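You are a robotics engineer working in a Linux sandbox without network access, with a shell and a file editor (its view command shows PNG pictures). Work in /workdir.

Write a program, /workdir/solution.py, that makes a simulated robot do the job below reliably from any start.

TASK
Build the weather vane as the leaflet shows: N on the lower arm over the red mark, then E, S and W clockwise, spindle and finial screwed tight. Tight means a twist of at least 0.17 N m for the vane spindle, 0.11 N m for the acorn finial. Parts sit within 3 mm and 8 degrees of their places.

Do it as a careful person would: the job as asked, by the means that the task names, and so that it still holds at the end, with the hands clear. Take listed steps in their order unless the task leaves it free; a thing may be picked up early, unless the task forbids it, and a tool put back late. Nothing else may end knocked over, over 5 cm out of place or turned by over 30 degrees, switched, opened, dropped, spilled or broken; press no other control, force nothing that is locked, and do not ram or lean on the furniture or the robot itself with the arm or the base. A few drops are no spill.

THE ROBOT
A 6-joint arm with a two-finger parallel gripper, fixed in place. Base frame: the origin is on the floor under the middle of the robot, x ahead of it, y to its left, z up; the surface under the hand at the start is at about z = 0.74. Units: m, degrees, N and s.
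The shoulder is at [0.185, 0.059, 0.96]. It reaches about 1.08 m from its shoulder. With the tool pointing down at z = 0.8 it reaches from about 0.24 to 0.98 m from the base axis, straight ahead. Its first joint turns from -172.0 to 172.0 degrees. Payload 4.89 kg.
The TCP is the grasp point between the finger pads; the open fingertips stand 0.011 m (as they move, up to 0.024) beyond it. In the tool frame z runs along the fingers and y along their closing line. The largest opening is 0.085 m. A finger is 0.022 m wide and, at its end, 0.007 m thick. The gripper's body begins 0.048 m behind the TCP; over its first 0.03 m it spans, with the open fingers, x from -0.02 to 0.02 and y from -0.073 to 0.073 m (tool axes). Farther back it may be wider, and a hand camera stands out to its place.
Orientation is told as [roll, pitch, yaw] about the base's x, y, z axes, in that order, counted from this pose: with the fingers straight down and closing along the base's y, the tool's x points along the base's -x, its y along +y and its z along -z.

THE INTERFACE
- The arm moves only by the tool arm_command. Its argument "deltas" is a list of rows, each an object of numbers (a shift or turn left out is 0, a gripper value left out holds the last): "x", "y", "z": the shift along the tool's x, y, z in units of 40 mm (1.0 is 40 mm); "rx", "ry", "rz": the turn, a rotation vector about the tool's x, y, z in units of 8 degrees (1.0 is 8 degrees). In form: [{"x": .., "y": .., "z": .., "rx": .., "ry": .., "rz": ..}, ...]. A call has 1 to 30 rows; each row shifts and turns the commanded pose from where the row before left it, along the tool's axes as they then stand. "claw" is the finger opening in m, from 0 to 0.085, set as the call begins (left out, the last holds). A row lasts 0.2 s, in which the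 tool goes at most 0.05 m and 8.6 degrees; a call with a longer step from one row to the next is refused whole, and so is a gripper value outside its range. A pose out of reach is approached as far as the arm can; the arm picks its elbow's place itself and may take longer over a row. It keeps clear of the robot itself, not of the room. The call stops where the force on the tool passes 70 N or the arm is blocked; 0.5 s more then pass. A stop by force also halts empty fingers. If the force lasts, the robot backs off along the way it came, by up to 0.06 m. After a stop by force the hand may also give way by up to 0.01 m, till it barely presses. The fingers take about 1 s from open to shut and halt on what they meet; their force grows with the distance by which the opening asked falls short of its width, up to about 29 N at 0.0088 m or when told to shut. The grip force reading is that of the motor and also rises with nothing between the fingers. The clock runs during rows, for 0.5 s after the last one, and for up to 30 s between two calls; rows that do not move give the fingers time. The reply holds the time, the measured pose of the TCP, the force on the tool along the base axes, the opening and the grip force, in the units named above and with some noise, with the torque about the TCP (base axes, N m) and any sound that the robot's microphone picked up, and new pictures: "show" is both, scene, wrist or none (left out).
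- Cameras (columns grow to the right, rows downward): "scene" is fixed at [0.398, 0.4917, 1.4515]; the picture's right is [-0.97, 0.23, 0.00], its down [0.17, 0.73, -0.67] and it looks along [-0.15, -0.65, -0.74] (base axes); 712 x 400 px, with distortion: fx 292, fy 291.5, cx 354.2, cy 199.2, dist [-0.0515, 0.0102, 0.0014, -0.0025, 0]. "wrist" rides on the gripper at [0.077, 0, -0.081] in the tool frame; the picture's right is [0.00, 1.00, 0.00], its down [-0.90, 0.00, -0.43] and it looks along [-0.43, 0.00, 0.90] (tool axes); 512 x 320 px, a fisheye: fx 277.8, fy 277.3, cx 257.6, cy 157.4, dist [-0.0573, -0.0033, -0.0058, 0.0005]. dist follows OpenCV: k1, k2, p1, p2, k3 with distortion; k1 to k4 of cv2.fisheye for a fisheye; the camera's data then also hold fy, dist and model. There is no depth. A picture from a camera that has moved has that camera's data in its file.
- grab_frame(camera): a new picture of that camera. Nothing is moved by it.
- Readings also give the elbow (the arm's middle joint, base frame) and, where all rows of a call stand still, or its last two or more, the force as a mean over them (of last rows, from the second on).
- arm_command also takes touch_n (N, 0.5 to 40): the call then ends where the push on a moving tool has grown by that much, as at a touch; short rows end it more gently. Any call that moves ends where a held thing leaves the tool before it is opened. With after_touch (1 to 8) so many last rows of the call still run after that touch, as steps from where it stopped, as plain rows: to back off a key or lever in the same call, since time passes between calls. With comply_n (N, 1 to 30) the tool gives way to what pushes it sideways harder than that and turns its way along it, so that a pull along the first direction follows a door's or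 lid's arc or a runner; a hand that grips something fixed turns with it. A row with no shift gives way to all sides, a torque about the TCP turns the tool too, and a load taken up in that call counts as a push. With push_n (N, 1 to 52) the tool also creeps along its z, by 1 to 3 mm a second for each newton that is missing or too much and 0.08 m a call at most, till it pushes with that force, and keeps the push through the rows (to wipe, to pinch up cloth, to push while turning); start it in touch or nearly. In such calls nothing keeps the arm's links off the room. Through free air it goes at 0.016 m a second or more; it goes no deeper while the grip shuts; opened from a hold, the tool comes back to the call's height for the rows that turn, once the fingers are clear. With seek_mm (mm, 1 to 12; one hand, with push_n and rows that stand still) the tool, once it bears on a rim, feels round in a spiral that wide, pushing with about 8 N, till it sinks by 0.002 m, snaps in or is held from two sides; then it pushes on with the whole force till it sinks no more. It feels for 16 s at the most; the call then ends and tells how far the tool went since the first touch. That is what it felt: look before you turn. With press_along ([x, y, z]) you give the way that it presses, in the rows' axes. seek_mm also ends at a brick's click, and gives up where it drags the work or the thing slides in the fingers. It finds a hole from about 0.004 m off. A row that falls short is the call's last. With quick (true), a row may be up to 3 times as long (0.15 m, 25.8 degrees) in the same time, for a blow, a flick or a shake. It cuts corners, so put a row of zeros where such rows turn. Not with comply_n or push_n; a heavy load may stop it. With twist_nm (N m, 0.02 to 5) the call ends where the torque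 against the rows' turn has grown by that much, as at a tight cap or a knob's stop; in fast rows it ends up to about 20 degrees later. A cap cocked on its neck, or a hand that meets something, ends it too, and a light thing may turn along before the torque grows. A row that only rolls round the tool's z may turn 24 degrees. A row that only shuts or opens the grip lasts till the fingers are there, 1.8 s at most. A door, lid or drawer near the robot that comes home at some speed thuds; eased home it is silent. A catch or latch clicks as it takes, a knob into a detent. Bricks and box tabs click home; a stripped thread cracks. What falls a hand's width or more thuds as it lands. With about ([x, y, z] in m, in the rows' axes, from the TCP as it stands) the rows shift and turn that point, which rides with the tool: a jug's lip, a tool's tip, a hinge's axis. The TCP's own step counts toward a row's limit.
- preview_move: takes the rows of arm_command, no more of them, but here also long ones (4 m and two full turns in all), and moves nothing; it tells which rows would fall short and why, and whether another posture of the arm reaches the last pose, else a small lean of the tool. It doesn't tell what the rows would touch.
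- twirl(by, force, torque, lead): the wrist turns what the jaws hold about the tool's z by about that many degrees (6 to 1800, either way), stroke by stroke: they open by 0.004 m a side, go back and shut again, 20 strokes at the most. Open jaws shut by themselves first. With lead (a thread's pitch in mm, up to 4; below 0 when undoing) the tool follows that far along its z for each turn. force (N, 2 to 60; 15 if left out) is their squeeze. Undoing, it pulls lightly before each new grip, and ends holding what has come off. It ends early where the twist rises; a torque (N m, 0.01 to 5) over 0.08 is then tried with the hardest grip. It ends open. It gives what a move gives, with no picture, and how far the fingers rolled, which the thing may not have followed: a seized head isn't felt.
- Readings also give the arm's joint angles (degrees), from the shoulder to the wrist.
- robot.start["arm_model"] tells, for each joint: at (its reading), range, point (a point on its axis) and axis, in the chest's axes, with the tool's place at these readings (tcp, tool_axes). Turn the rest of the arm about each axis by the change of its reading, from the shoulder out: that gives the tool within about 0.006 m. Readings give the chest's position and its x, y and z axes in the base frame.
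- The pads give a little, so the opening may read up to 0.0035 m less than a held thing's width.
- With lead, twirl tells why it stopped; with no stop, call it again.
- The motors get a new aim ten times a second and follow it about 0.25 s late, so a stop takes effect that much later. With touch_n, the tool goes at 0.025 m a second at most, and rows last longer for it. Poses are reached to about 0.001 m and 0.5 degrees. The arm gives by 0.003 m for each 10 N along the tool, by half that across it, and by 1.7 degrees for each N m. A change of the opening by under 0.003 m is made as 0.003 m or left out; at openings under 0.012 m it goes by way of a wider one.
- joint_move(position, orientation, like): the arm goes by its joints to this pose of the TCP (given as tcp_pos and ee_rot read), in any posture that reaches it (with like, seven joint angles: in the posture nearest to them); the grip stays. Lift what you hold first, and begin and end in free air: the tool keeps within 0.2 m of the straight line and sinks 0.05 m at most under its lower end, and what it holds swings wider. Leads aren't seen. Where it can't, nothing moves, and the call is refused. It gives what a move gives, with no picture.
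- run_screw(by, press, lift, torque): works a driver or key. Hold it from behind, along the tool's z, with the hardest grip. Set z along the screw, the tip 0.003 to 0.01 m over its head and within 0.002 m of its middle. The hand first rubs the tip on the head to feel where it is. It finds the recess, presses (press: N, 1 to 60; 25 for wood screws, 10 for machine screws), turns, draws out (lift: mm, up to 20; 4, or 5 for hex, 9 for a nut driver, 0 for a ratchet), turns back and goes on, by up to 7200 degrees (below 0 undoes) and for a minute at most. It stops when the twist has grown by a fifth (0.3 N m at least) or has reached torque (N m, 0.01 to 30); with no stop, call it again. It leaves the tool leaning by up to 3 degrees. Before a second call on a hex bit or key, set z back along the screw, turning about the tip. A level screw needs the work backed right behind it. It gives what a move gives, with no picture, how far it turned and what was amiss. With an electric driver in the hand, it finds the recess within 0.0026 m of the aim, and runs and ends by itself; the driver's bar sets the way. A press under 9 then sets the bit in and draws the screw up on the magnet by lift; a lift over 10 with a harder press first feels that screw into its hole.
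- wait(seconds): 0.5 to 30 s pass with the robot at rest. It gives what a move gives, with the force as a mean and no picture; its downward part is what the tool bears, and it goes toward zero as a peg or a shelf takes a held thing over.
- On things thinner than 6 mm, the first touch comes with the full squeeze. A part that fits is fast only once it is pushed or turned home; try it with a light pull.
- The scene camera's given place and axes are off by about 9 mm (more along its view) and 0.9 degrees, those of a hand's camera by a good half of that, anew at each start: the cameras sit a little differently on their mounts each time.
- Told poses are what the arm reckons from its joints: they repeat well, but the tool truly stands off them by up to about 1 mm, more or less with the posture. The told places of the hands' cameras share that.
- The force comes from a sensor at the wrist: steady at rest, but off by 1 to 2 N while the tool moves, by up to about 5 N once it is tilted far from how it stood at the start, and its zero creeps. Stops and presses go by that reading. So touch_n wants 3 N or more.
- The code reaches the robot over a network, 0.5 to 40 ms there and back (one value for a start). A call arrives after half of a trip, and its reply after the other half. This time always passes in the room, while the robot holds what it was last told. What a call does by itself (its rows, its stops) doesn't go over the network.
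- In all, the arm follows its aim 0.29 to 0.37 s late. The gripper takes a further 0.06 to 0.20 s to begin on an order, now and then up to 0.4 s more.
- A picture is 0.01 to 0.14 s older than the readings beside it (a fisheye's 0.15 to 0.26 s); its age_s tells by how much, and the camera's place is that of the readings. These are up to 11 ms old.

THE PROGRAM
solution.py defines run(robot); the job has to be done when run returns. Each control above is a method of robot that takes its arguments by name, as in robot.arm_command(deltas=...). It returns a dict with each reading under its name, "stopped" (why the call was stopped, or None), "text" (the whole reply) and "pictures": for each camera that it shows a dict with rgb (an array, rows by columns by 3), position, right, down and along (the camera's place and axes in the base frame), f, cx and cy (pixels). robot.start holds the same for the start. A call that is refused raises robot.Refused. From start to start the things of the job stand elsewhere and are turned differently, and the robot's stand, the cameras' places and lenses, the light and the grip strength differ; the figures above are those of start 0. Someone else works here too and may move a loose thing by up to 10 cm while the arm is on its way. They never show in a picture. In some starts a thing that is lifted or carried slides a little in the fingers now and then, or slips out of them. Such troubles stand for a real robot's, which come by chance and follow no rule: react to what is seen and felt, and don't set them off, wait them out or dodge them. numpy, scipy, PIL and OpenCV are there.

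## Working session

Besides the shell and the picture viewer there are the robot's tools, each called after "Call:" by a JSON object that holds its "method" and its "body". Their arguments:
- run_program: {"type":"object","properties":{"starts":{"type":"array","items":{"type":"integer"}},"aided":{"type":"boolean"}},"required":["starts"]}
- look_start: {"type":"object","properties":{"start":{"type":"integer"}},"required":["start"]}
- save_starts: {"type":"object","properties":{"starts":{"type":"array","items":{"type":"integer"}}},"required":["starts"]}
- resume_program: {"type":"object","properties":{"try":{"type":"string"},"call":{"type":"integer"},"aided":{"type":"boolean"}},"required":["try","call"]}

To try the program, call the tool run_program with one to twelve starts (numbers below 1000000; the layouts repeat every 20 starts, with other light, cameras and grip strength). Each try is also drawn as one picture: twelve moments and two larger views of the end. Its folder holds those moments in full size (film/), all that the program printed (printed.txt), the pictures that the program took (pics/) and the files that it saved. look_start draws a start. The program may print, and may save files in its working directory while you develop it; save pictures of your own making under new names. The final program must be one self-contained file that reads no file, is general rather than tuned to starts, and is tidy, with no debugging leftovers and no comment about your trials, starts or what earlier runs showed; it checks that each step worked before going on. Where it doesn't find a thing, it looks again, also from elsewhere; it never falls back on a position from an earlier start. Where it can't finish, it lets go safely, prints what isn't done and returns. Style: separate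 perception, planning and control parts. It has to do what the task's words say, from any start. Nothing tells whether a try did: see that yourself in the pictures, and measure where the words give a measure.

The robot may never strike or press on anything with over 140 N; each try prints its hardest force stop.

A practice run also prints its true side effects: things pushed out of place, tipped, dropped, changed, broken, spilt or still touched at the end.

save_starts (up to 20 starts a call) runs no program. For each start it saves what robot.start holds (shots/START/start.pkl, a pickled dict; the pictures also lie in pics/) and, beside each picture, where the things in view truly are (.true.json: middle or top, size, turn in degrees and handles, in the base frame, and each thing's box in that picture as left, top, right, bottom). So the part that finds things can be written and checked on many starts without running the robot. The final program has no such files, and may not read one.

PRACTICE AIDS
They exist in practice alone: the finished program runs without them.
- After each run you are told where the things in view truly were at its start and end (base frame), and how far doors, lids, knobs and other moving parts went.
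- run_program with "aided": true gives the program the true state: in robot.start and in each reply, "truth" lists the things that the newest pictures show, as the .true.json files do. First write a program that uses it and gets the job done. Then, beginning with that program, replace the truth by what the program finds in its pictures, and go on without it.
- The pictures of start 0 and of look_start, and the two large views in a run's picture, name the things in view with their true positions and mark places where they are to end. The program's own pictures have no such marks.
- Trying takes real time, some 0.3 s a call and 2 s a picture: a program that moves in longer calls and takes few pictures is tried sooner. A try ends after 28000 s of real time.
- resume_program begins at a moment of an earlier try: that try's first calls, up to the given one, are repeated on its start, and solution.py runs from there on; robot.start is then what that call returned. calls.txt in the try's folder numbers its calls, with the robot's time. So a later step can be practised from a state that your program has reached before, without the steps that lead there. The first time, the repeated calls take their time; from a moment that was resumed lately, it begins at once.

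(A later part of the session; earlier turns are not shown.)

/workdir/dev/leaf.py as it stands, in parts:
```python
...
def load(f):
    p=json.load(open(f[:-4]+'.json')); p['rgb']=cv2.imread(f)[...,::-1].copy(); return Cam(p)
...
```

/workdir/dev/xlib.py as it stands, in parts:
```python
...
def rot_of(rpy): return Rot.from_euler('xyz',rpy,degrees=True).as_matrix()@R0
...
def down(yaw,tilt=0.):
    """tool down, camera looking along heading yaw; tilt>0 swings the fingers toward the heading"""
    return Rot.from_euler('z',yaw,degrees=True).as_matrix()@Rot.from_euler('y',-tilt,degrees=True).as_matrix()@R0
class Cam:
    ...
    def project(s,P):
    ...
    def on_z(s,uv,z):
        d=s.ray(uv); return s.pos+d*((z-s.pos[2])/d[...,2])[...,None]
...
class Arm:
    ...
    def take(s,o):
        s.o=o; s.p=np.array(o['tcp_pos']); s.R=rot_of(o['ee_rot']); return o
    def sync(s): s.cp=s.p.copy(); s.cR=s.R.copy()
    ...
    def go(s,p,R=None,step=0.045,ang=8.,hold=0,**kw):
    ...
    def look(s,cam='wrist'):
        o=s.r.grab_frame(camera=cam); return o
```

Call:
{"method": "run_program", "body": {"starts": [4], "aided": true}}

```text
start 4: the program ran to its end; ended at 188 s after 132 calls; force stops 0; side effects: none; picture: runs/004_start4/film.png
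truly, at the start (base frame, m): vane foot middle [0.452, -0.38, 0.803], turned 143.0 degrees; iron skirt middle [0.415, -0.23, 0.751], turned -148.0 degrees; large copper ball middle [0.31, -0.434, 0.761], turned -63.0 degrees; wide brass collar middle [0.22, -0.439, 0.748], turned -163.0 degrees; compass arm middle [0.764, -0.064, 0.75], turned -129.0 degrees; compass arm middle [0.867, -0.214, 0.757], turned -21.0 degrees; iron washer middle [0.621, -0.36, 0.744], turned -65.0 degrees; small copper ball middle [0.279, -0.329, 0.754], turned 133.0 degrees; small brass ring middle [0.147, -0.654, 0.744], turned 139.0 degrees; vane arrow middle [0.499, -0.541, 0.769], turned 40.0 degrees; small brass ring middle [0.382, -0.288, 0.744], turned -60.0 degrees; east letter middle [0.651, -0.01, 0.78], turned -135.0 degrees; north letter middle [0.602, -0.059, 0.78], turned -135.0 degrees; west letter middle [0.552, -0.108, 0.78], turned -135.0 degrees; south letter middle [0.503, -0.158, 0.78], turned -135.0 degrees; vane spindle middle [0.217, -0.614, 0.794], turned -155.0 degrees
truly, at the end (base frame, m): vane foot middle [0.452, -0.38, 0.803], turned 143.0 degrees; iron skirt middle [0.415, -0.23, 0.751], turned -148.0 degrees; large copper ball middle [0.31, -0.434, 0.761], turned -63.0 degrees; wide brass collar middle [0.22, -0.439, 0.748], turned -163.0 degrees; compass arm middle [0.764, -0.064, 0.75], turned -129.0 degrees; compass arm middle [0.867, -0.214, 0.757], turned -21.0 degrees; iron washer middle [0.621, -0.36, 0.744], turned -65.0 degrees; small copper ball middle [0.279, -0.329, 0.754], turned 133.0 degrees; small brass ring middle [0.147, -0.654, 0.744], turned 139.0 degrees; vane arrow middle [0.499, -0.541, 0.769], turned 40.0 degrees; small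 brass ring middle [0.382, -0.288, 0.744], turned -60.0 degrees; east letter middle [0.651, -0.01, 0.78], turned -135.0 degrees; north letter middle [0.602, -0.059, 0.78], turned -135.0 degrees; west letter middle [0.552, -0.108, 0.78], turned -135.0 degrees; south letter middle [0.503, -0.158, 0.78], turned -135.0 degrees; vane spindle middle [0.217, -0.614, 0.794], turned -155.0 degrees
{'name': 'vane foot', 'centre': [0.452, -0.38, 0.803], 'size': [0.136, 0.136, 0.126], 'yaw': 143.0, 'tilt': 0, 'foot_top_z': [0.74, 0.865]}
[-0.00019291  0.00049291  0.0002183 ]
[0.000534  0.0004    0.0005183]
[0.00060709 0.00030709 0.0004183 ]
[-0.0002      0.00022781  0.00053066]
[1.59745503e-04 5.97455025e-05 6.53444484e-04]
[-2.46534704e-04 -5.34652961e-05  6.45698176e-04]
[-0.00013885  0.00043885 -0.00038156]
[-0.0002      0.00019926  0.0005973 ]
[-3.59059771e-05 -3.59059771e-05 -1.02702230e-04]
[7.21906858e-05 3.00000000e-04 6.30657968e-04]
[1.40254497e-04 3.40254497e-04 5.34444843e-05]
foot None [-0.0005  0.0011  0.0002]
foot None [-0.0004  0.0011  0.0006]
foot None [-0.0005  0.0003  0.0002]
iron skirt None [-0.0009  0.001   0.0008]
iron skirt None [-0.0009  0.001   0.0011]
large copper ball None [-0.0002  0.0003  0.0006]
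large copper ball None [-0.0005  0.0006  0.0007]
wide brass collar None [-0.0006 -0.      0.0007]
wide brass collar None [-0.0004  0.0003  0.0012]
iron washer None [-0.0006  0.0014  0.0005]
iron washer None [-0.0003  0.0016  0.0006]
small copper ball None [-0.0004  0.0019  0.0011]
small copper ball None [-0.0006  0.0008  0.0643]
small brass ring None [-0.0001  0.001   0.0623]
small brass ring None [-0.0004  0.0013  0.0625]
spindle None [0.0003 0.001  0.0633]
spindle None [ 0.0001 -0.0006  0.0623]
arrow None [0.0004 0.0002 0.0621]
arrow None [-0.0004 -0.0006  0.0628]
arm None [-0.0004  0.0002  0.0649]
arm None [-0.0004 -0.0001  0.065 ]
letters None [ 0.     -0.0003  0.065 ]
letters None [-0.0007 -0.0006  0.0648]
letters None [-0.0006 -0.0003  0.0645]
letters None [-0.0009 -0.0003  0.0642]
finial None [-0.0018 -0.0002  0.0615]
finial None [-0.0012 -0.0005  0.0613]
```

```bash
cd /workdir; ls runs/004_start4; cat > dev/show.py <<'E'
import sys,pickle,cv2,numpy as np
def sheet(ims,cols,fn,scale=1):
    h=max(i.shape[0] for i in ims);w=max(i.shape[1] for i in ims)
    rows=-(-len(ims)//cols); S=np.zeros((rows*h,cols*w,3),np.uint8)
    for k,i in enumerate(ims):
        if i.ndim==2: i=np.dstack([i]*3)
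        S[k//cols*h:k//cols*h+i.shape[0],k%cols*w:k%cols*w+i.shape[1]]=i
    if scale!=1: S=cv2.resize(S,None,fx=scale,fy=scale,interpolation=cv2.INTER_CUBIC if scale>1 else cv2.INTER_AREA)
    cv2.imwrite('/workdir/pics/'+fn,S[...,::-1])
E
cd dev; python3 - <<'E'
from show import *
from xlib import *
L=pickle.load(open('../runs/004_start4/log.pkl','rb'))
for i,l in enumerate(L):
    o=l['o'];R=rot_of(o['ee_rot']);c=Cam(l['pic'])
    print(i,l['tag'],o['tcp_pos'],o['ee_rot'],(R.T@(c.pos-o['tcp_pos'])).round(4),(c.R@R)[2].round(4),(c.R@R)[0].round(4))
print(L[22]['o']['text'],L[23]['o']['text'])
sheet([l['pic']['rgb'][40:280,136:376][::-1,::-1] for l in L[11:23]],4,'a.png',2)
E
```

```text
calls.txt
film
film.png
log.pkl
pics
printed.txt
solution.py
0 cal [0.4276, -0.3553, 1.0041] [0.0, 9.9, -45.1] [ 0.0762 -0.     -0.0817] [-0.4309  0.0029  0.9024] [ 0.0018  1.     -0.0024]
1 cal [0.4183, -0.3796, 1.0044] [0.3, 10.0, 0.1] [ 0.0765 -0.0004 -0.0815] [-4.318e-01  9.000e-04  9.020e-01] [ 9.e-04  1.e+00 -6.e-04]
2 cal [0.4284, -0.4039, 1.0043] [-0.2, 9.9, 45.2] [ 0.077  -0.0006 -0.0814] [-4.314e-01  6.000e-04  9.021e-01] [ 3.e-04  1.e+00 -6.e-04]
3 cal [0.4518, -0.3694, 1.0065] [0.3, 19.9, 90.1] [ 0.0776 -0.0002 -0.0815] [-0.4314 -0.0015  0.9022] [4.0e-04 1.0e+00 1.8e-03]
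4 cal [0.3516, -0.4805, 1.0101] [-0.1, -10.0, 45.1] [ 0.0772 -0.0006 -0.0816] [-4.318e-01  3.000e-04  9.020e-01] [9.e-04 1.e+00 1.e-04]
5 cal [0.3594, -0.2877, 0.9938] [0.0, -10.0, -45.1] [ 0.0764 -0.0002 -0.0816] [-0.4302  0.0014  0.9027] [ 0.      1.     -0.0015]
6 cal [0.4754, -0.4031, 0.9237] [-0.2, 25.2, -45.1] [ 0.0765 -0.0003 -0.0818] [-0.4308  0.0025  0.9024] [ 0.002   1.     -0.0019]
7 cal [0.4518, -0.3509, 0.9852] [0.1, 10.1, -90.1] [ 0.0765  0.0001 -0.0816] [-0.4289  0.0021  0.9034] [ 4.0e-04  1.0e+00 -2.1e-03]
8 cal [0.4724, -0.3596, 0.9845] [0.1, 9.9, -135.1] [ 0.0765  0.0002 -0.0817] [-4.281e-01  1.000e-04  9.038e-01] [9.e-04 1.e+00 3.e-04]
9 cal [0.4417, -0.3797, 1.0066] [-0.3, 19.8, -179.8] [ 0.0771  0.0004 -0.0814] [-0.428  -0.0017  0.9038] [3.0e-04 1.0e+00 2.1e-03]
10 cal [0.5527, -0.2791, 1.0095] [0.0, -10.0, -135.2] [ 0.0765  0.0006 -0.0818] [-4.280e-01  7.000e-04  9.038e-01] [ 1.5e-03  1.0e+00 -1.0e-04]
11 foot [0.4203, -0.3554, 0.8859] [0.0, -45.0, -37.1] [ 0.0763 -0.0005 -0.0812] [-0.4305  0.0017  0.9026] [-4.0e-04  1.0e+00 -2.1e-03]
12 foot [0.4462, -0.3402, 0.8863] [-0.1, -44.7, -82.0] [ 0.0765  0.0001 -0.0812] [-0.4294  0.0013  0.9031] [-5.0e-04  1.0e+00 -1.7e-03]
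13 foot [0.4787, -0.4002, 0.9093] [-0.1, 25.3, -37.0] [ 0.0767 -0.0002 -0.0817] [-0.4314  0.0013  0.9021] [ 1.4e-03  1.0e+00 -8.0e-04]
14 iron skirt [0.4141, -0.2633, 0.8009] [-0.3, 25.0, -89.8] [ 0.0765  0.0004 -0.0819] [-0.4293  0.0021  0.9032] [ 9.0e-04  1.0e+00 -1.9e-03]
15 iron skirt [0.3909, -0.2058, 0.8168] [-0.1, -29.7, -45.1] [ 0.0764 -0.0003 -0.0816] [-0.4297  0.0023  0.903 ] [-1.0e-04  1.0e+00 -2.6e-03]
16 large copper ball [0.3098, -0.468, 0.8107] [0.0, 25.2, -89.8] [ 0.0763  0.0002 -0.082 ] [-4.292e-01  8.000e-04  9.032e-01] [ 1.7e-03  1.0e+00 -1.0e-04]
17 large copper ball [0.2863, -0.4102, 0.8264] [-0.1, -29.8, -44.9] [ 0.0763 -0.0006 -0.0815] [-0.4297  0.0023  0.903 ] [ 2.0e-04  1.0e+00 -2.4e-03]
18 wide brass collar [0.2194, -0.4733, 0.7978] [-0.4, 25.1, -90.0] [ 0.0765  0.     -0.0817] [-0.4285  0.002   0.9036] [ 7.0e-04  1.0e+00 -1.9e-03]
19 wide brass collar [0.1964, -0.4155, 0.8139] [-0.1, -29.6, -44.8] [ 0.0763 -0.0001 -0.0812] [-4.297e-01  7.000e-04  9.030e-01] [-9.0e-04  1.0e+00 -1.2e-03]
20 iron washer [0.6204, -0.3929, 0.7936] [-0.3, 25.1, -90.1] [ 0.0764  0.     -0.0817] [-0.4285  0.0022  0.9036] [ 0.0022  1.     -0.0014]
21 iron washer [0.5975, -0.3352, 0.8093] [0.2, -29.7, -45.4] [ 0.0761 -0.0002 -0.0813] [-0.4307  0.0027  0.9025] [-3.0e-04  1.0e+00 -3.2e-03]
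22 small copper ball [0.2786, -0.3614, 0.8042] [-0.2, 25.4, -89.9] [ 0.076   0.0006 -0.0819] [-0.4288  0.0011  0.9034] [ 1.4e-03  1.0e+00 -5.0e-04]
23 small copper ball [0.2552, -0.305, 0.883] [-0.1, -29.5, -44.9] [ 0.0763 -0.0002 -0.0813] [-0.4309  0.0019  0.9024] [-0.0011  1.     -0.0026]
24 small brass ring [0.1469, -0.6873, 0.8554] [-0.1, 25.2, -89.8] [ 0.0766  0.0002 -0.0819] [-4.298e-01  8.000e-04  9.029e-01] [ 6.e-04  1.e+00 -6.e-04]
25 small brass ring [0.1234, -0.6295, 0.8712] [0.0, -29.6, -45.0] [ 0.0761 -0.0001 -0.0812] [-0.4305  0.001   0.9026] [-7.0e-04  1.0e+00 -1.5e-03]
26 spindle [0.193, -0.571, 0.9113] [0.3, -44.7, -60.3] [ 0.0765 -0.0002 -0.0812] [-0.4305  0.0016  0.9026] [-8.0e-04  1.0e+00 -2.2e-03]
27 spindle [0.2171, -0.6485, 0.9504] [0.0, 25.4, -89.8] [ 0.0766  0.0003 -0.0815] [-0.4297  0.0019  0.903 ] [ 0.0013  1.     -0.0015]
28 arrow [0.5213, -0.5669, 0.9052] [0.2, 25.4, -49.9] [ 0.0767 -0.0002 -0.0822] [-0.4297  0.0027  0.9029] [ 0.0019  1.     -0.0021]
29 arrow [0.4722, -0.5101, 0.9022] [0.3, -29.7, -50.0] [ 0.0766 -0.0002 -0.0815] [-0.4298  0.0028  0.9029] [ 4.0e-04  1.0e+00 -2.9e-03]
30 arm [0.7902, -0.0854, 0.869] [0.3, 25.1, -38.8] [ 0.0766 -0.0004 -0.0819] [-0.4307  0.0014  0.9025] [ 0.0013  1.     -0.001 ]
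31 arm [0.7472, -0.0508, 0.8845] [0.2, -19.9, -39.0] [ 0.0763 -0.0001 -0.0815] [-0.4307  0.0014  0.9025] [-6.0e-04  1.0e+00 -1.8e-03]
32 letters [0.5776, -0.0349, 0.8989] [0.2, -39.6, -45.1] [ 0.0761 -0.0002 -0.0817] [-4.305e-01  8.000e-04  9.026e-01] [-8.0e-04  1.0e+00 -1.2e-03]
33 letters [0.6255, -0.0838, 0.9089] [0.2, 25.1, -45.0] [ 0.0766 -0.0001 -0.0819] [-0.4304  0.0026  0.9026] [ 0.0014  1.     -0.0022]
34 letters [0.527, -0.0839, 0.8984] [0.3, -39.7, -45.3] [ 0.0767 -0.0003 -0.0812] [-0.4305  0.0026  0.9026] [-1.e-04  1.e+00 -3.e-03]
35 letters [0.5539, -0.1055, 0.9167] [0.3, -0.4, 44.8] [ 0.0771 -0.0003 -0.0818] [-4.317e-01 -7.000e-04  9.020e-01] [6.e-04 1.e+00 1.e-03]
36 finial [0.2594, -0.5594, 0.8676] [0.3, 25.1, -44.9] [ 0.0764 -0.0001 -0.082 ] [-0.4298  0.0018  0.9029] [ 0.0011  1.     -0.0015]
37 finial [0.2209, -0.5206, 0.8828] [0.1, -19.5, -44.9] [ 0.0765 -0.0005 -0.0814] [-0.431   0.0022  0.9023] [ 6.0e-04  1.0e+00 -2.1e-03]
clock: 99.8
tcp_pos: [0.2786, -0.3614, 0.8042]
ee_rot: [-0.2, 25.4, -89.9]
contact_force: [1.0, 1.3, 0.8]
mean force: [1.09, 0.66, -0.04]
ft_torque: [-0.24, 0.12, 0.07]
width: 0.0852
grasp_force: 0.0
joint angles: [-79.8, 20.2, 0.0, 118.3, 113.4, 85.9, 9.1]
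elbow: [0.0931, -0.1429, 1.3589]
joints allow a turn about the tool's z of: [160.0, -180.0]
chest position: [-0.0001, -0.0, 0.96]
chest axes: [[1.0, 0.0, 0.0], [0.0, 1.0, 0.0], [0.0, 0.0, 1.0]] clock: 104.8
tcp_pos: [0.2552, -0.305, 0.883]
ee_rot: [-0.1, -29.5, -44.9]
contact_force: [-0.3, -0.1, 1.0]
ft_torque: [0.08, 0.05, 0.04]
width: 0.0852
grasp_force: 0.1
joint angles: [-96.1, -18.7, 0.0, 159.2, 160.1, 67.5, -47.2]
elbow: [0.0808, 0.135, 1.363]
out of reach, approached as far as the arm can: row 3 (row 3: the arm would meet the robot's body; short by 0.023 m and 0.0 degrees)
joints allow a turn about the tool's z of: [220.0, -120.0]
chest position: [-0.0001, -0.0, 0.96]
chest axes: [[1.0, 0.0, 0.0], [0.0, 1.0, 0.0], [0.0, 0.0, 1.0]]
```

View /workdir/pics/a.png

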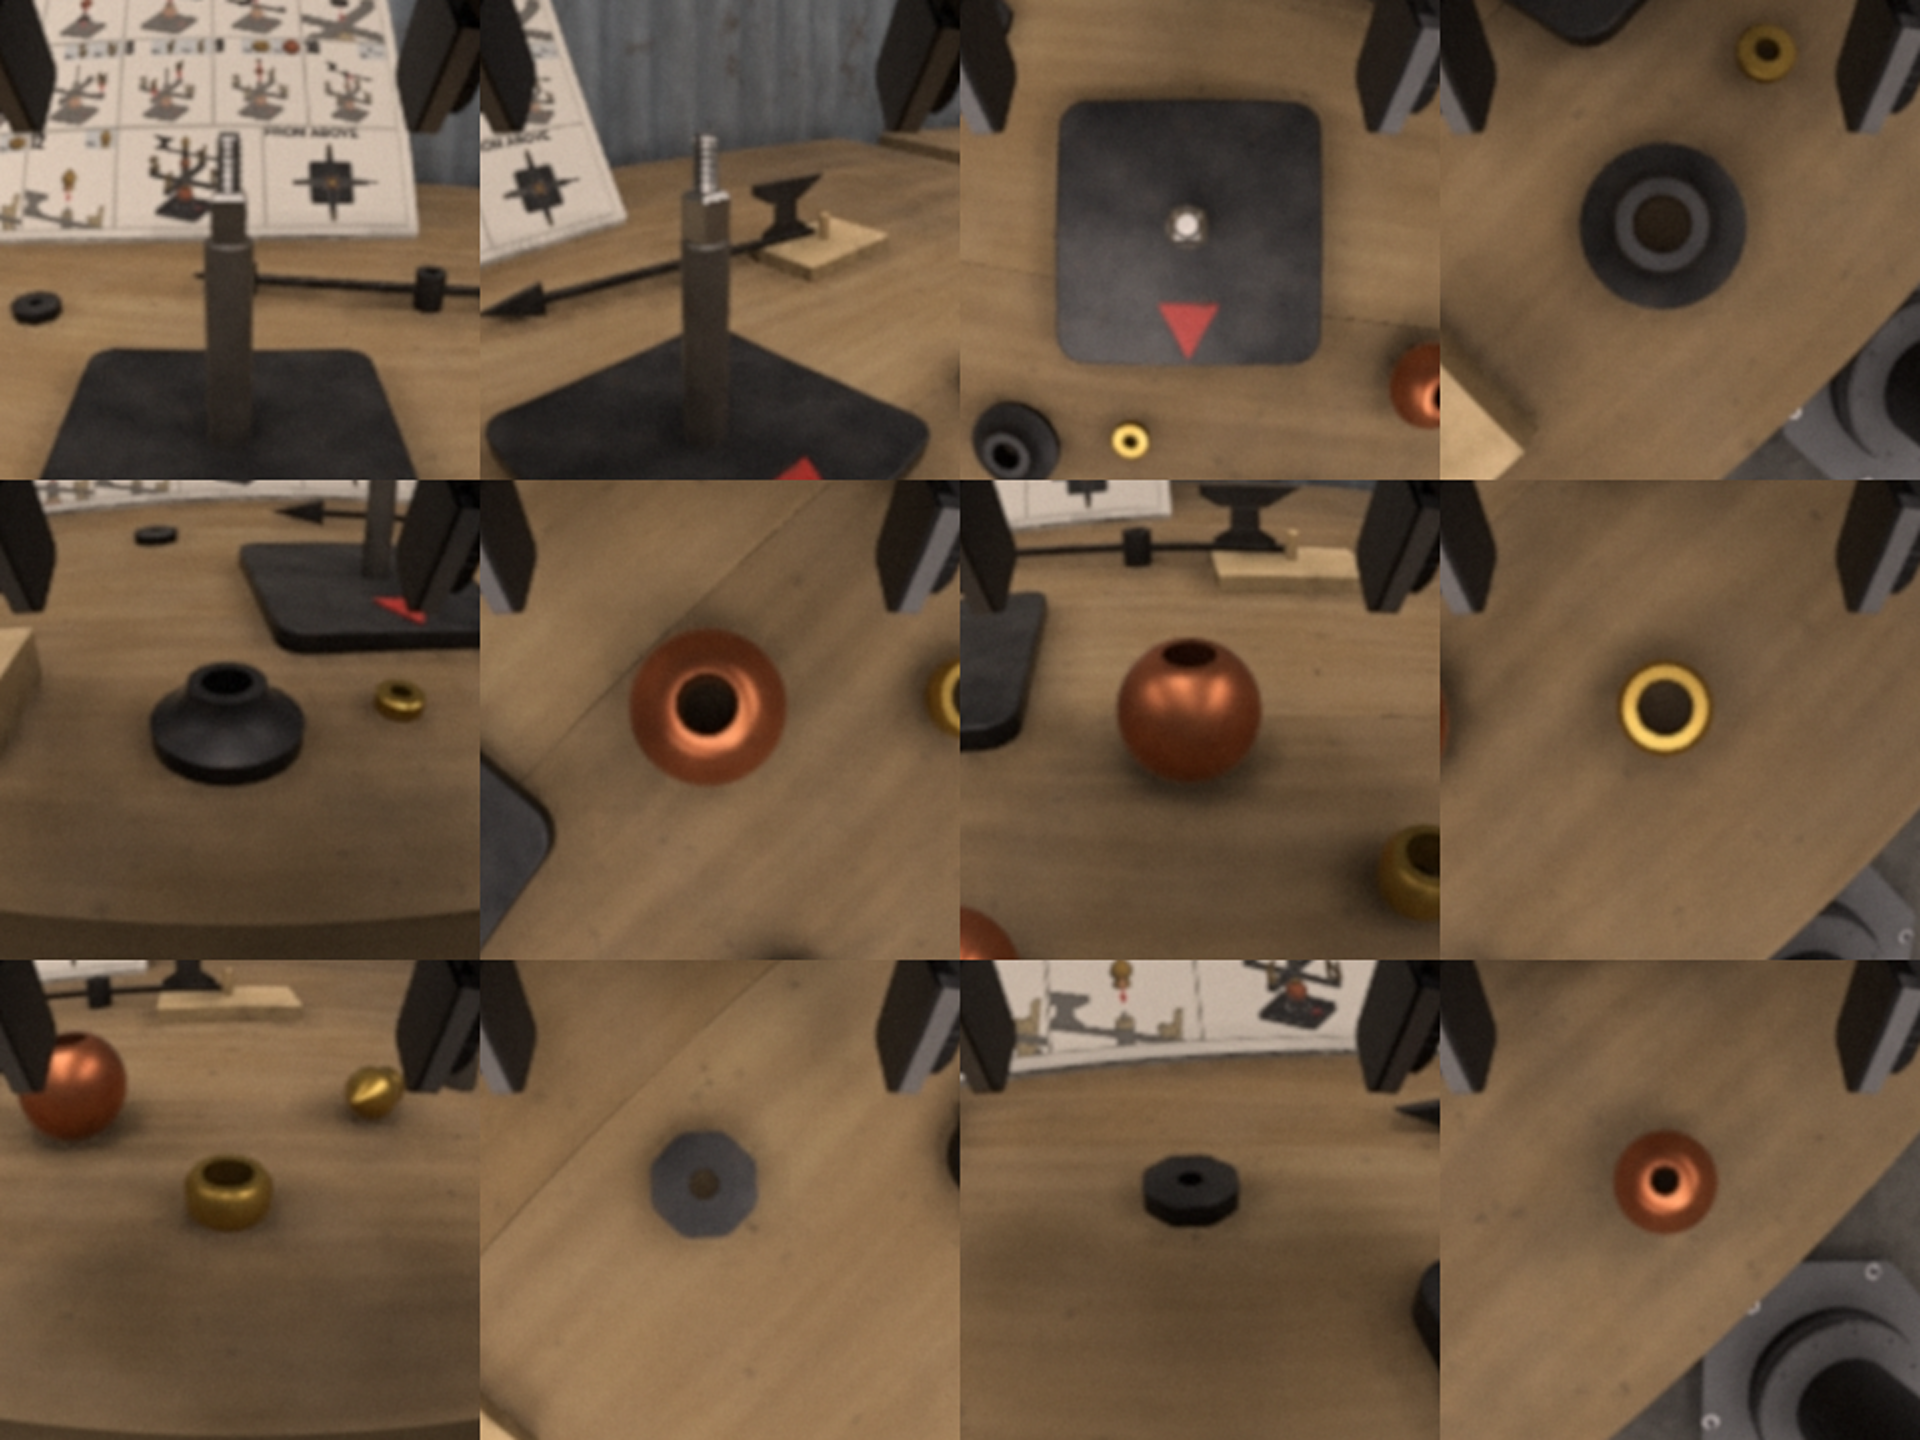

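```bash
cd /workdir/dev; python3 - <<'E'
from show import *
from xlib import *
L=pickle.load(open('../runs/004_start4/log.pkl','rb'))
sheet([L[i]['pic']['rgb'][70:270,106:406][::-1,::-1] for i in (26,28,29,30,31,32,33,34,35,36,37,27)],3,'a.png',2)
E
```

```text
(no output)
```

View /workdir/pics/a.png

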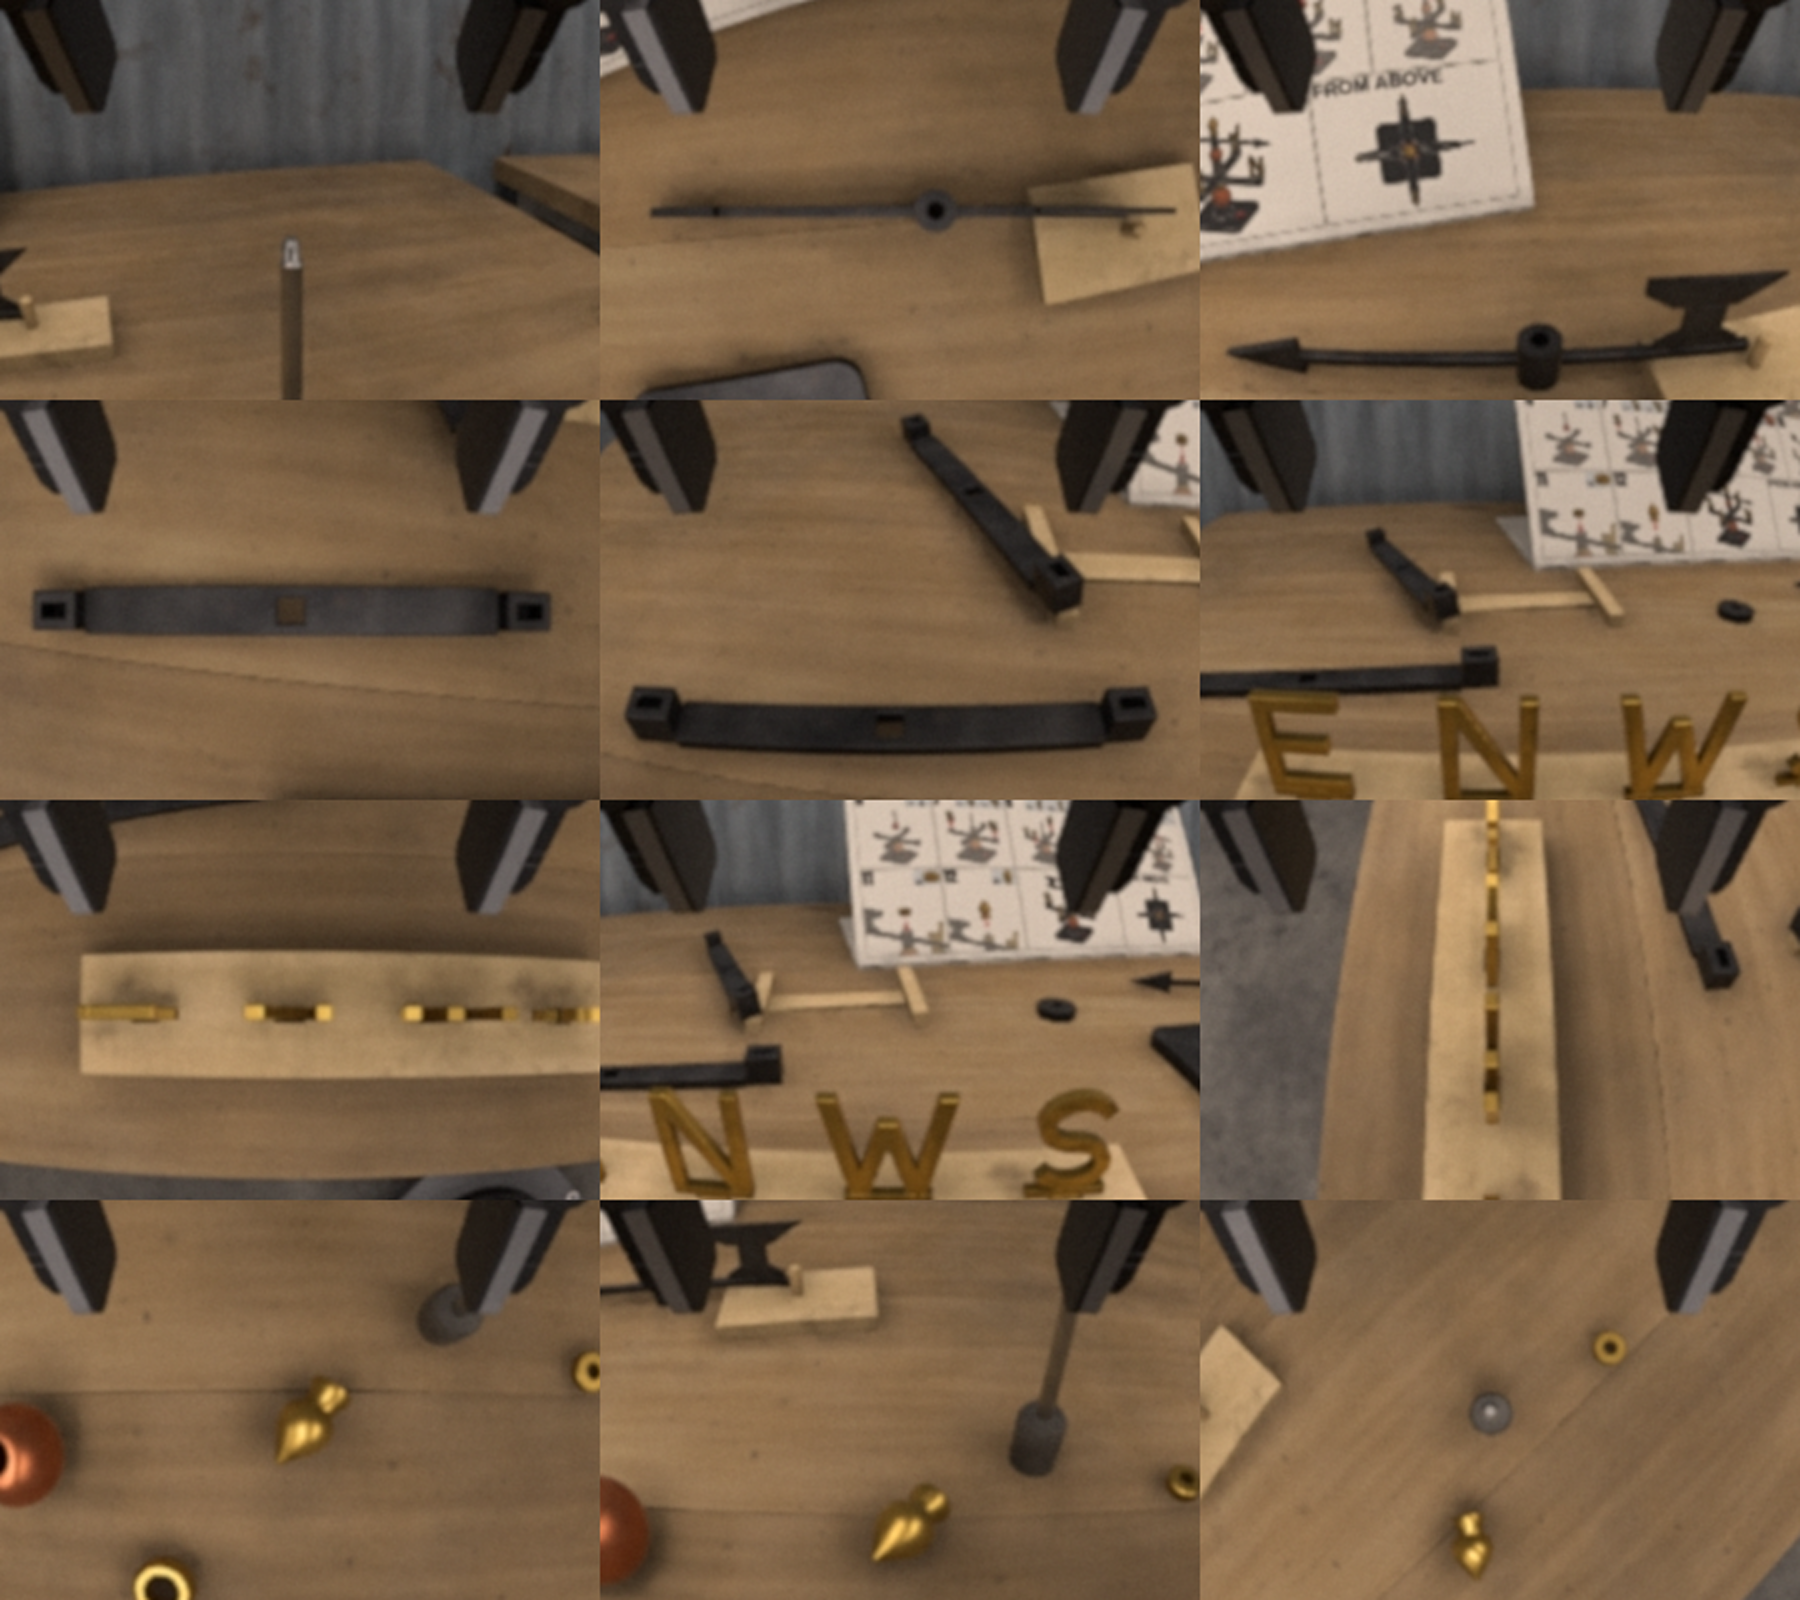

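```bash
cd /workdir/dev; cat > cal1.py <<'E'
from show import *
from xlib import *
import copy,time
from scipy.optimize import least_squares
from scipy.sparse import lil_matrix
NOM_R=np.array([[0,1,0],[-0.9026,0,-0.4305],[-0.4305,0,0.9026]]);NOM_T=np.array([0.0768,0,-0.0816])
def adj(c,x,base=None):
    d=copy.copy(c); p,R=(c.pos,c.R) if base is None else base
    d.pos=p+R.T@x[:3]; d.R=Rot.from_rotvec(x[3:6]).as_matrix()@R
    if len(x)>6: d.f=c.f*(1+x[6]); d.fy=c.fy*(1+x[6]); d.cx=c.cx+x[7]*278; d.cy=c.cy+x[8]*278; d.dist=c.dist+[x[9],0,0,0]
    return d
def ortho(c,ctr,half,res,z):
    g=np.arange(-half,half,res); X,Y=np.meshgrid(g+ctr[0],g+ctr[1]); P=np.dstack([X,Y,np.full_like(X,z)])
    uv=c.project(P).astype(np.float32)
    ok=(uv[...,0]>25)&(uv[...,0]<487)&(uv[...,1]>2)&((uv[...,1]<185)|((abs(uv[...,0]-257)<85)&(uv[...,1]<280)))
    return cv2.remap(c.rgb.astype(np.float32),uv[...,0],uv[...,1],cv2.INTER_CUBIC),ok
if __name__=='__main__':
    L=pickle.load(open('../runs/004_start4/log.pkl','rb'))
    C=[Cam(l['pic']) for l in L[:11]]
    ims=[]
    for c in C[:6]:
        im,ok=ortho(c,(0.452,-0.38),0.25,0.001,0.74)
        g=np.log(im.sum(2)+20); g=cv2.GaussianBlur(g,(0,0),1.2)-cv2.GaussianBlur(g,(0,0),5)
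        ims.append(np.clip(128+g*2500*ok,0,255).astype(np.uint8))
    sheet(ims,3,'a.png')
E
python3 cal1.py
```

```text
/workdir/dev/cal1.py:23: RuntimeWarning: invalid value encountered in log
  g=np.log(im.sum(2)+20); g=cv2.GaussianBlur(g,(0,0),1.2)-cv2.GaussianBlur(g,(0,0),5)
/workdir/dev/cal1.py:24: RuntimeWarning: invalid value encountered in cast
  ims.append(np.clip(128+g*2500*ok,0,255).astype(np.uint8))
```

View /workdir/pics/a.png

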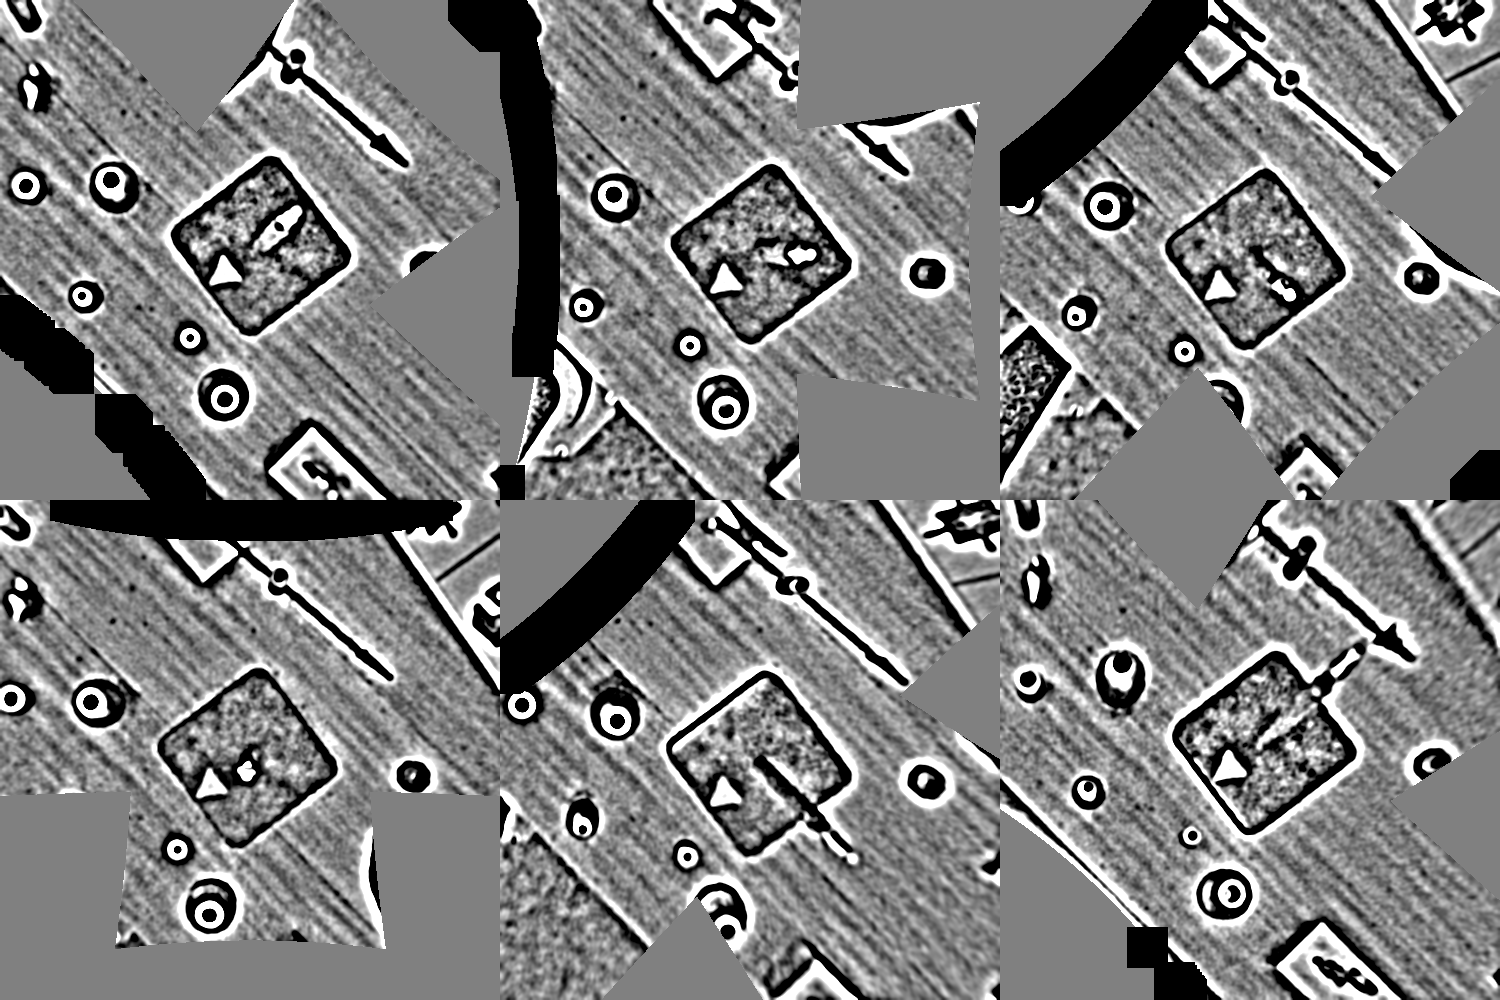

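```bash
cd /workdir/dev; cat > cal2.py <<'E'
from cal1 import *
def red_pt(c,guess,z=0.75):
    res=0.0004; half=0.05
    im,ok=ortho(c,guess,half,res,z); im=np.clip(im,0,255)
    r=(im[...,0]-im[...,1])*((im[...,0]-im[...,1])>0)-1.5*np.abs(im[...,1]-im[...,2])
    m=(r>0.5*np.percentile(r,99.5)).astype(np.uint8)
    n,lab,st,ce=cv2.connectedComponentsWithStats(m); k=1+np.argmax(st[1:,4])
    mm=cv2.dilate((lab==k).astype(np.uint8),np.ones((13,13)))
    q=im[...,0]-im[...,1]; hi=np.median(q[lab==k]); w=np.clip((q/hi-0.3)/0.4,0,1)*mm
    M=cv2.moments(w.astype(np.float32)); P=np.array([guess[0]-half+M['m10']/M['m00']*res,guess[1]-half+M['m01']/M['m00']*res,z])
    return c.project(P),M['m00']*res*res*1e6
def bases(L,mode):
    if mode=='cam': return [None]*len(L)
    out=[]
    for l in L:
        R=rot_of(l['o']['ee_rot']); out.append((np.array(l['o']['tcp_pos'])+R@NOM_T,NOM_R@R.T))
    return out
def tex(c,ctr,half,res,z):
    im,ok=ortho(c,ctr,half,res,z); im=np.clip(im,1,255)
    b=cv2.GaussianBlur(im,(0,0),1.5); ch=np.log(b[...,[0,2]]/b[...,1:2]); med=np.median(ch[ok],axis=0)
    lg=np.log(im.sum(2)); lb=np.log(b.sum(2)); bg=cv2.medianBlur(np.clip(lb*35,0,255).astype(np.uint8),51)/35
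    m=ok&(np.abs(ch-med).max(2)<0.08)&(abs(lb-bg)<0.12)
    m=cv2.erode(m.astype(np.uint8),np.ones((15,15))).astype(np.float32)
    f=lambda s: cv2.GaussianBlur(lg*m,(0,0),s)/(cv2.GaussianBlur(m,(0,0),s)+1e-6)
    return (f(1.3)-f(5))*m,cv2.erode(m,np.ones((7,7)))>0
def dense(C,B,x,z,ctr,it=8,half=0.25,res=0.001,verbose=False):
    g=np.arange(-half,half,res); X,Y=np.meshgrid(g+ctr[0],g+ctr[1])
    x=np.array(x,float)
    for _ in range(it):
        cs=[adj(c,x,b) for c,b in zip(C,B)]
        T=[tex(c,ctr,half,res,z) for c in cs]; I=np.array([t[0] for t in T]); M=np.array([t[1] for t in T])
        n=M.sum(0); mean=(I*M).sum(0)/np.maximum(n,1); good=cv2.erode((n>=3).astype(np.uint8),np.ones((3,3)))>0
        good[1::2]=False; good[:,1::2]=False
        P=np.stack([X[good],Y[good],np.full(good.sum(),z)],-1); m=M[:,good]
        J=[];r=[]
        for i,(c,b,ci) in enumerate(zip(C,B,cs)):
            oth=((I*M).sum(0)-I[i]*M[i])/np.maximum(n-M[i],1)
            gy,gx=np.gradient(oth,res); gx=gx[good];gy=gy[good]
            uv=ci.project(P); Ji=[]
            for k in range(len(x)+1):
                e=np.zeros(len(x)+1); e[k]=1e-5
                d=(adj(c,x+e[:-1],b).on_z(uv,z+e[-1])-P)/1e-5
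                Ji.append(-(gx*d[:,0]+gy*d[:,1]))
            J.append(np.array(Ji).T); r.append((I[i]-mean)[good])
        J=np.array(J); r=np.array(r); 
        J=J-(J*m[...,None]).sum(0)/m.sum(0)[:,None]
        Jm=J[m]; rm=r[m]; w=1/(1+(rm/(2*rm.std()))**2)
        d=-np.linalg.solve(Jm.T@(Jm*w[:,None]),Jm.T@(rm*w))*1.3
        x+=d[:-1]; z+=d[-1]
        if verbose: print((x*1000).round(2),round(z,5),rm.std())
    return x,z,rm.std()
if __name__=='__main__':
    L=pickle.load(open('../runs/004_start4/log.pkl','rb'))[:11]
    C=[Cam(l['pic']) for l in L]
    g=np.array([0.452+0.045*np.cos(np.radians(143)),-0.38+0.045*np.sin(np.radians(143))])
    R=[red_pt(c,g) for c in C]; print([round(r[1]) for r in R]); uv=np.array([r[0] for r in R])
    for mode in('cam','tcp'):
        B=bases(L,mode)
        f=lambda p: np.concatenate([adj(c,p[:6],b).project(p[6:9])-u for c,b,u in zip(C,B,uv)])
        s=least_squares(f,np.r_[np.zeros(6),g,0.75],x_scale=0.001); print(mode,(s.x*1000).round(2),s.fun.std()); print(s.fun.round(2))
        print(np.sqrt(np.diag(np.linalg.inv(s.jac.T@s.jac)))*s.fun.std()*1000)
        x,z,e=dense(C,B,s.x[:6],0.74,(0.452,-0.38),verbose=True)
        x,z,e=dense(C,B,np.r_[x,0,0,0,0],z,(0.452,-0.38),verbose=True)
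E
time python3 cal2.py
```

```text
[463, 465, 470, 462, 509, 498, 428, 463, 462, 461, 508]
cam [-6.3000e-01 -3.8300e+00 -1.3120e+01 -6.8600e+00  8.0600e+00  6.6700e+00
  4.1624e+02 -3.5262e+02  7.5384e+02] 0.07907447981489116
[-0.06 -0.16  0.09 -0.08 -0.03 -0.   -0.02  0.03 -0.09  0.   -0.04  0.01
  0.06  0.08  0.02  0.   -0.07 -0.06 -0.06  0.05  0.21  0.12]
[0.3710304  0.64613515 4.03251257 1.91498432 0.99429342 6.78555798
 0.41859377 0.39762937 0.2600752 ]
[ -1.45  -3.45 -12.66  -8.27   5.7    5.37] 0.7399 0.006113962160931855
[ -1.7   -3.12 -12.31  -9.17   5.03   4.66] 0.73993 0.0059963594545699075
[ -1.74  -2.93 -11.94  -9.69   4.93   4.2 ] 0.73993 0.005981316548876028
[ -1.71  -2.84 -11.51  -9.98   4.99   3.83] 0.73991 0.005976628831189789
[ -1.67  -2.78 -11.14 -10.14   5.08   3.56] 0.73991 0.0059750598814626195
[ -1.63  -2.75 -10.8  -10.22   5.17   3.32] 0.7399 0.00597073420319682
[ -1.6   -2.73 -10.51 -10.28   5.26   3.1 ] 0.7399 0.005965835298379435
[ -1.56  -2.72 -10.27 -10.34   5.35   2.91] 0.73989 0.005965629037997678
[ -1.57  -2.96 -11.74 -11.84   6.92   2.81   3.32  -1.51  -2.07   0.99] 0.7399 0.005965746274107563
[ -1.55  -3.01 -12.1  -12.09   7.27   2.65   4.39  -1.82  -2.43   1.77] 0.7399 0.005959179810078639
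[ -1.54  -3.02 -12.07 -12.12   7.32   2.53   4.76  -1.85  -2.49   2.09] 0.73989 0.0059580705083062
[ -1.54  -3.02 -12.08 -12.02   7.29   2.42   5.12  -1.82  -2.4    2.51] 0.73989 0.005956195762576749
[ -1.52  -3.03 -12.09 -11.97   7.32   2.33   5.51  -1.82  -2.38   2.68] 0.73988 0.005955769092480769
[ -1.51  -3.05 -12.03 -11.95   7.29   2.24   5.83  -1.77  -2.42   2.47] 0.73988 0.005952855911265148
[ -1.5   -3.07 -11.98 -11.9    7.31   2.15   6.13  -1.76  -2.42   2.25] 0.73988 0.0059514111360475805
[ -1.48  -3.08 -11.9  -11.95   7.33   2.07   6.34  -1.74  -2.5    2.  ] 0.73987 0.005949714407495965
tcp [  -1.82   -2.42  -18.4   -11.71    4.78    8.72  414.81 -352.29  753.45] 0.14463082309921707
[ 0.2   0.17  0.01  0.03  0.09 -0.16  0.05 -0.03 -0.05 -0.03 -0.27 -0.1
  0.08  0.09  0.1  -0.15 -0.23  0.07 -0.23 -0.06  0.26  0.19]
[ 0.69886825  1.2371852   7.46086784  3.55053997  1.85702512 12.51430686
  0.77710451  0.73783239  0.48170066]
[ -2.26  -2.62 -17.   -10.8    3.6    7.86] 0.74018 0.006142987798825067
[ -2.45  -2.76 -15.71 -10.46   3.12   7.04] 0.74011 0.006081281616238886
[ -2.49  -2.79 -14.74 -10.41   3.02   6.27] 0.74005 0.006052543653416085
[ -2.48  -2.78 -13.94 -10.45   3.05   5.62] 0.74001 0.006043697586633604
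[ -2.43  -2.76 -13.27 -10.53   3.18   5.02] 0.73997 0.006034802717682093
[ -2.35  -2.73 -12.63 -10.63   3.37   4.4 ] 0.73995 0.006029831868354614
[ -2.24  -2.7  -12.1  -10.71   3.63   3.79] 0.73993 0.006017144521904763
[ -2.16  -2.69 -11.61 -10.78   3.81   3.36] 0.73991 0.006008793582818658
[ -2.13  -2.75 -12.74 -12.93   4.09   3.03   1.96  -0.19  -2.17   4.05] 0.73988 0.0060074157399425
[ -2.12  -2.78 -12.88 -13.6    4.47   2.72   2.56  -0.52  -2.86   5.51] 0.73986 0.0059949192149007955
[ -2.08  -2.81 -12.89 -13.8    4.75   2.37   3.    -0.71  -3.14   6.1 ] 0.73986 0.005992162509882228
[ -2.03  -2.85 -12.88 -13.81   4.93   2.1    3.5   -0.76  -3.25   6.15] 0.73985 0.005988801939823689
[ -2.    -2.87 -12.8  -13.81   5.05   1.88   3.81  -0.82  -3.29   6.24] 0.73985 0.005988481354412731
[ -1.96  -2.89 -12.81 -13.79   5.23   1.61   4.24  -0.89  -3.32   6.26] 0.73985 0.005989217308900866
[ -1.93  -2.9  -12.7  -13.68   5.4    1.39   4.51  -0.99  -3.24   6.12] 0.73985 0.005989736461005398
[ -1.9   -2.91 -12.65 -13.61   5.44   1.18   4.84  -0.96  -3.2    6.03] 0.73984 0.00598670728157676
real	0m36.272s
user	0m34.911s
sys	0m1.069s
```

```bash
cd /workdir; cat > dev/x3.py <<'E'
CAM=np.array([0.077,0,-0.081]); ALONG=np.array([-0.43,0,0.903])
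def view(a,target,dist,yaw,tilt,up=0.,**kw):
    R=down(yaw,tilt); d=Rot.from_euler('y',up,degrees=True).as_matrix()@ALONG; c=np.array(target)-R@d*dist
    p=c-R@CAM
    a.go(p,R,hold=3,**kw); return snap(a)
def snap(a):
    o=a.look(); LOG.append(dict(tag=TAG[0],pic=o['pictures']['wrist'],o={k:v for k,v in a.o.items() if k not in('pictures','truth')},cp=a.cp,cR=a.cR)); return o
LOG=[];TAG=['']
def brief(a): 
    o=a.o; return {k:o.get(k) for k in('clock','tcp_pos','ee_rot','contact_force','mean force','width','grasp_force','stopped')}
def run(robot):
    a=Arm(robot); T={}
    for t in robot.start['truth']: T.setdefault(t['name'],[]).append(t)
    def up():
        a.sync(); a.go([a.p[0],a.p[1],0.98])
    def shots(tag,c,specs):
        TAG[0]=tag
        for d,yaw,tilt in specs:
            R=down(yaw,tilt); p=np.array(c)-R@ALONG*d-R@CAM
            up(); a.go([p[0],p[1],0.98],R); a.sync(); view(a,c,d,yaw,tilt); print(tag,a.o['stopped'],(a.p-a.cp).round(4))
    c=np.array(T['vane spindle'][0]['centre']); shots('spindle',c,[(0.16,-90,45),(0.16,-130,40)])
    t=T['vane arrow'][0]; shots('arrow',t['centre'],[(0.16,t['yaw']-90,-25),(0.16,t['yaw']-90,25)])
    t=T['north letter'][0]; shots('letters',np.array(t['centre'])+[.024,.024,0],[(0.15,t['yaw']+90,35)])
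    t=T['west letter'][0]; shots('letters',np.array(t['centre'])-[.024,.024,0],[(0.15,t['yaw']+90,35)])
    shots('finial',[0.237,-0.535,0.752],[(0.145,-90,-25),(0.15,-170,25)])
    t=T['compass arm'][0]; shots('arm',t['centre'],[(0.15,-39,-25),(0.15,-39,20)])
    up(); a.go([0.35,-0.68,0.98],down(-60)); TAG[0]='fingers'
    for w in (0.085,0.07,0.055,0.04,0.025,0.012,0.0):
        a.go([0.35,-0.68,0.775],hold=3,claw=w); snap(a); print(w,brief(a))
        a.go([0.35,-0.68,0.74],step=0.002,touch_n=4); print('  ',brief(a))
        a.take(robot.wait(seconds=0.5)); print('  ',brief(a)); a.sync()
    print(a.o['text'])
    a.go([0.35,-0.68,0.85],hold=3); print(brief(a))
    for i in range(4):
        a.take(robot.arm_command(deltas=[{}])); print(brief(a))
    for i in range(6):
        a.take(robot.arm_command(deltas=[{'x':0.005}])); print(brief(a))
    up()
    pickle.dump(LOG,open('log.pkl','wb'))
E
cat dev/xlib.py dev/x3.py > solution.py
```

```text
(no output)
```

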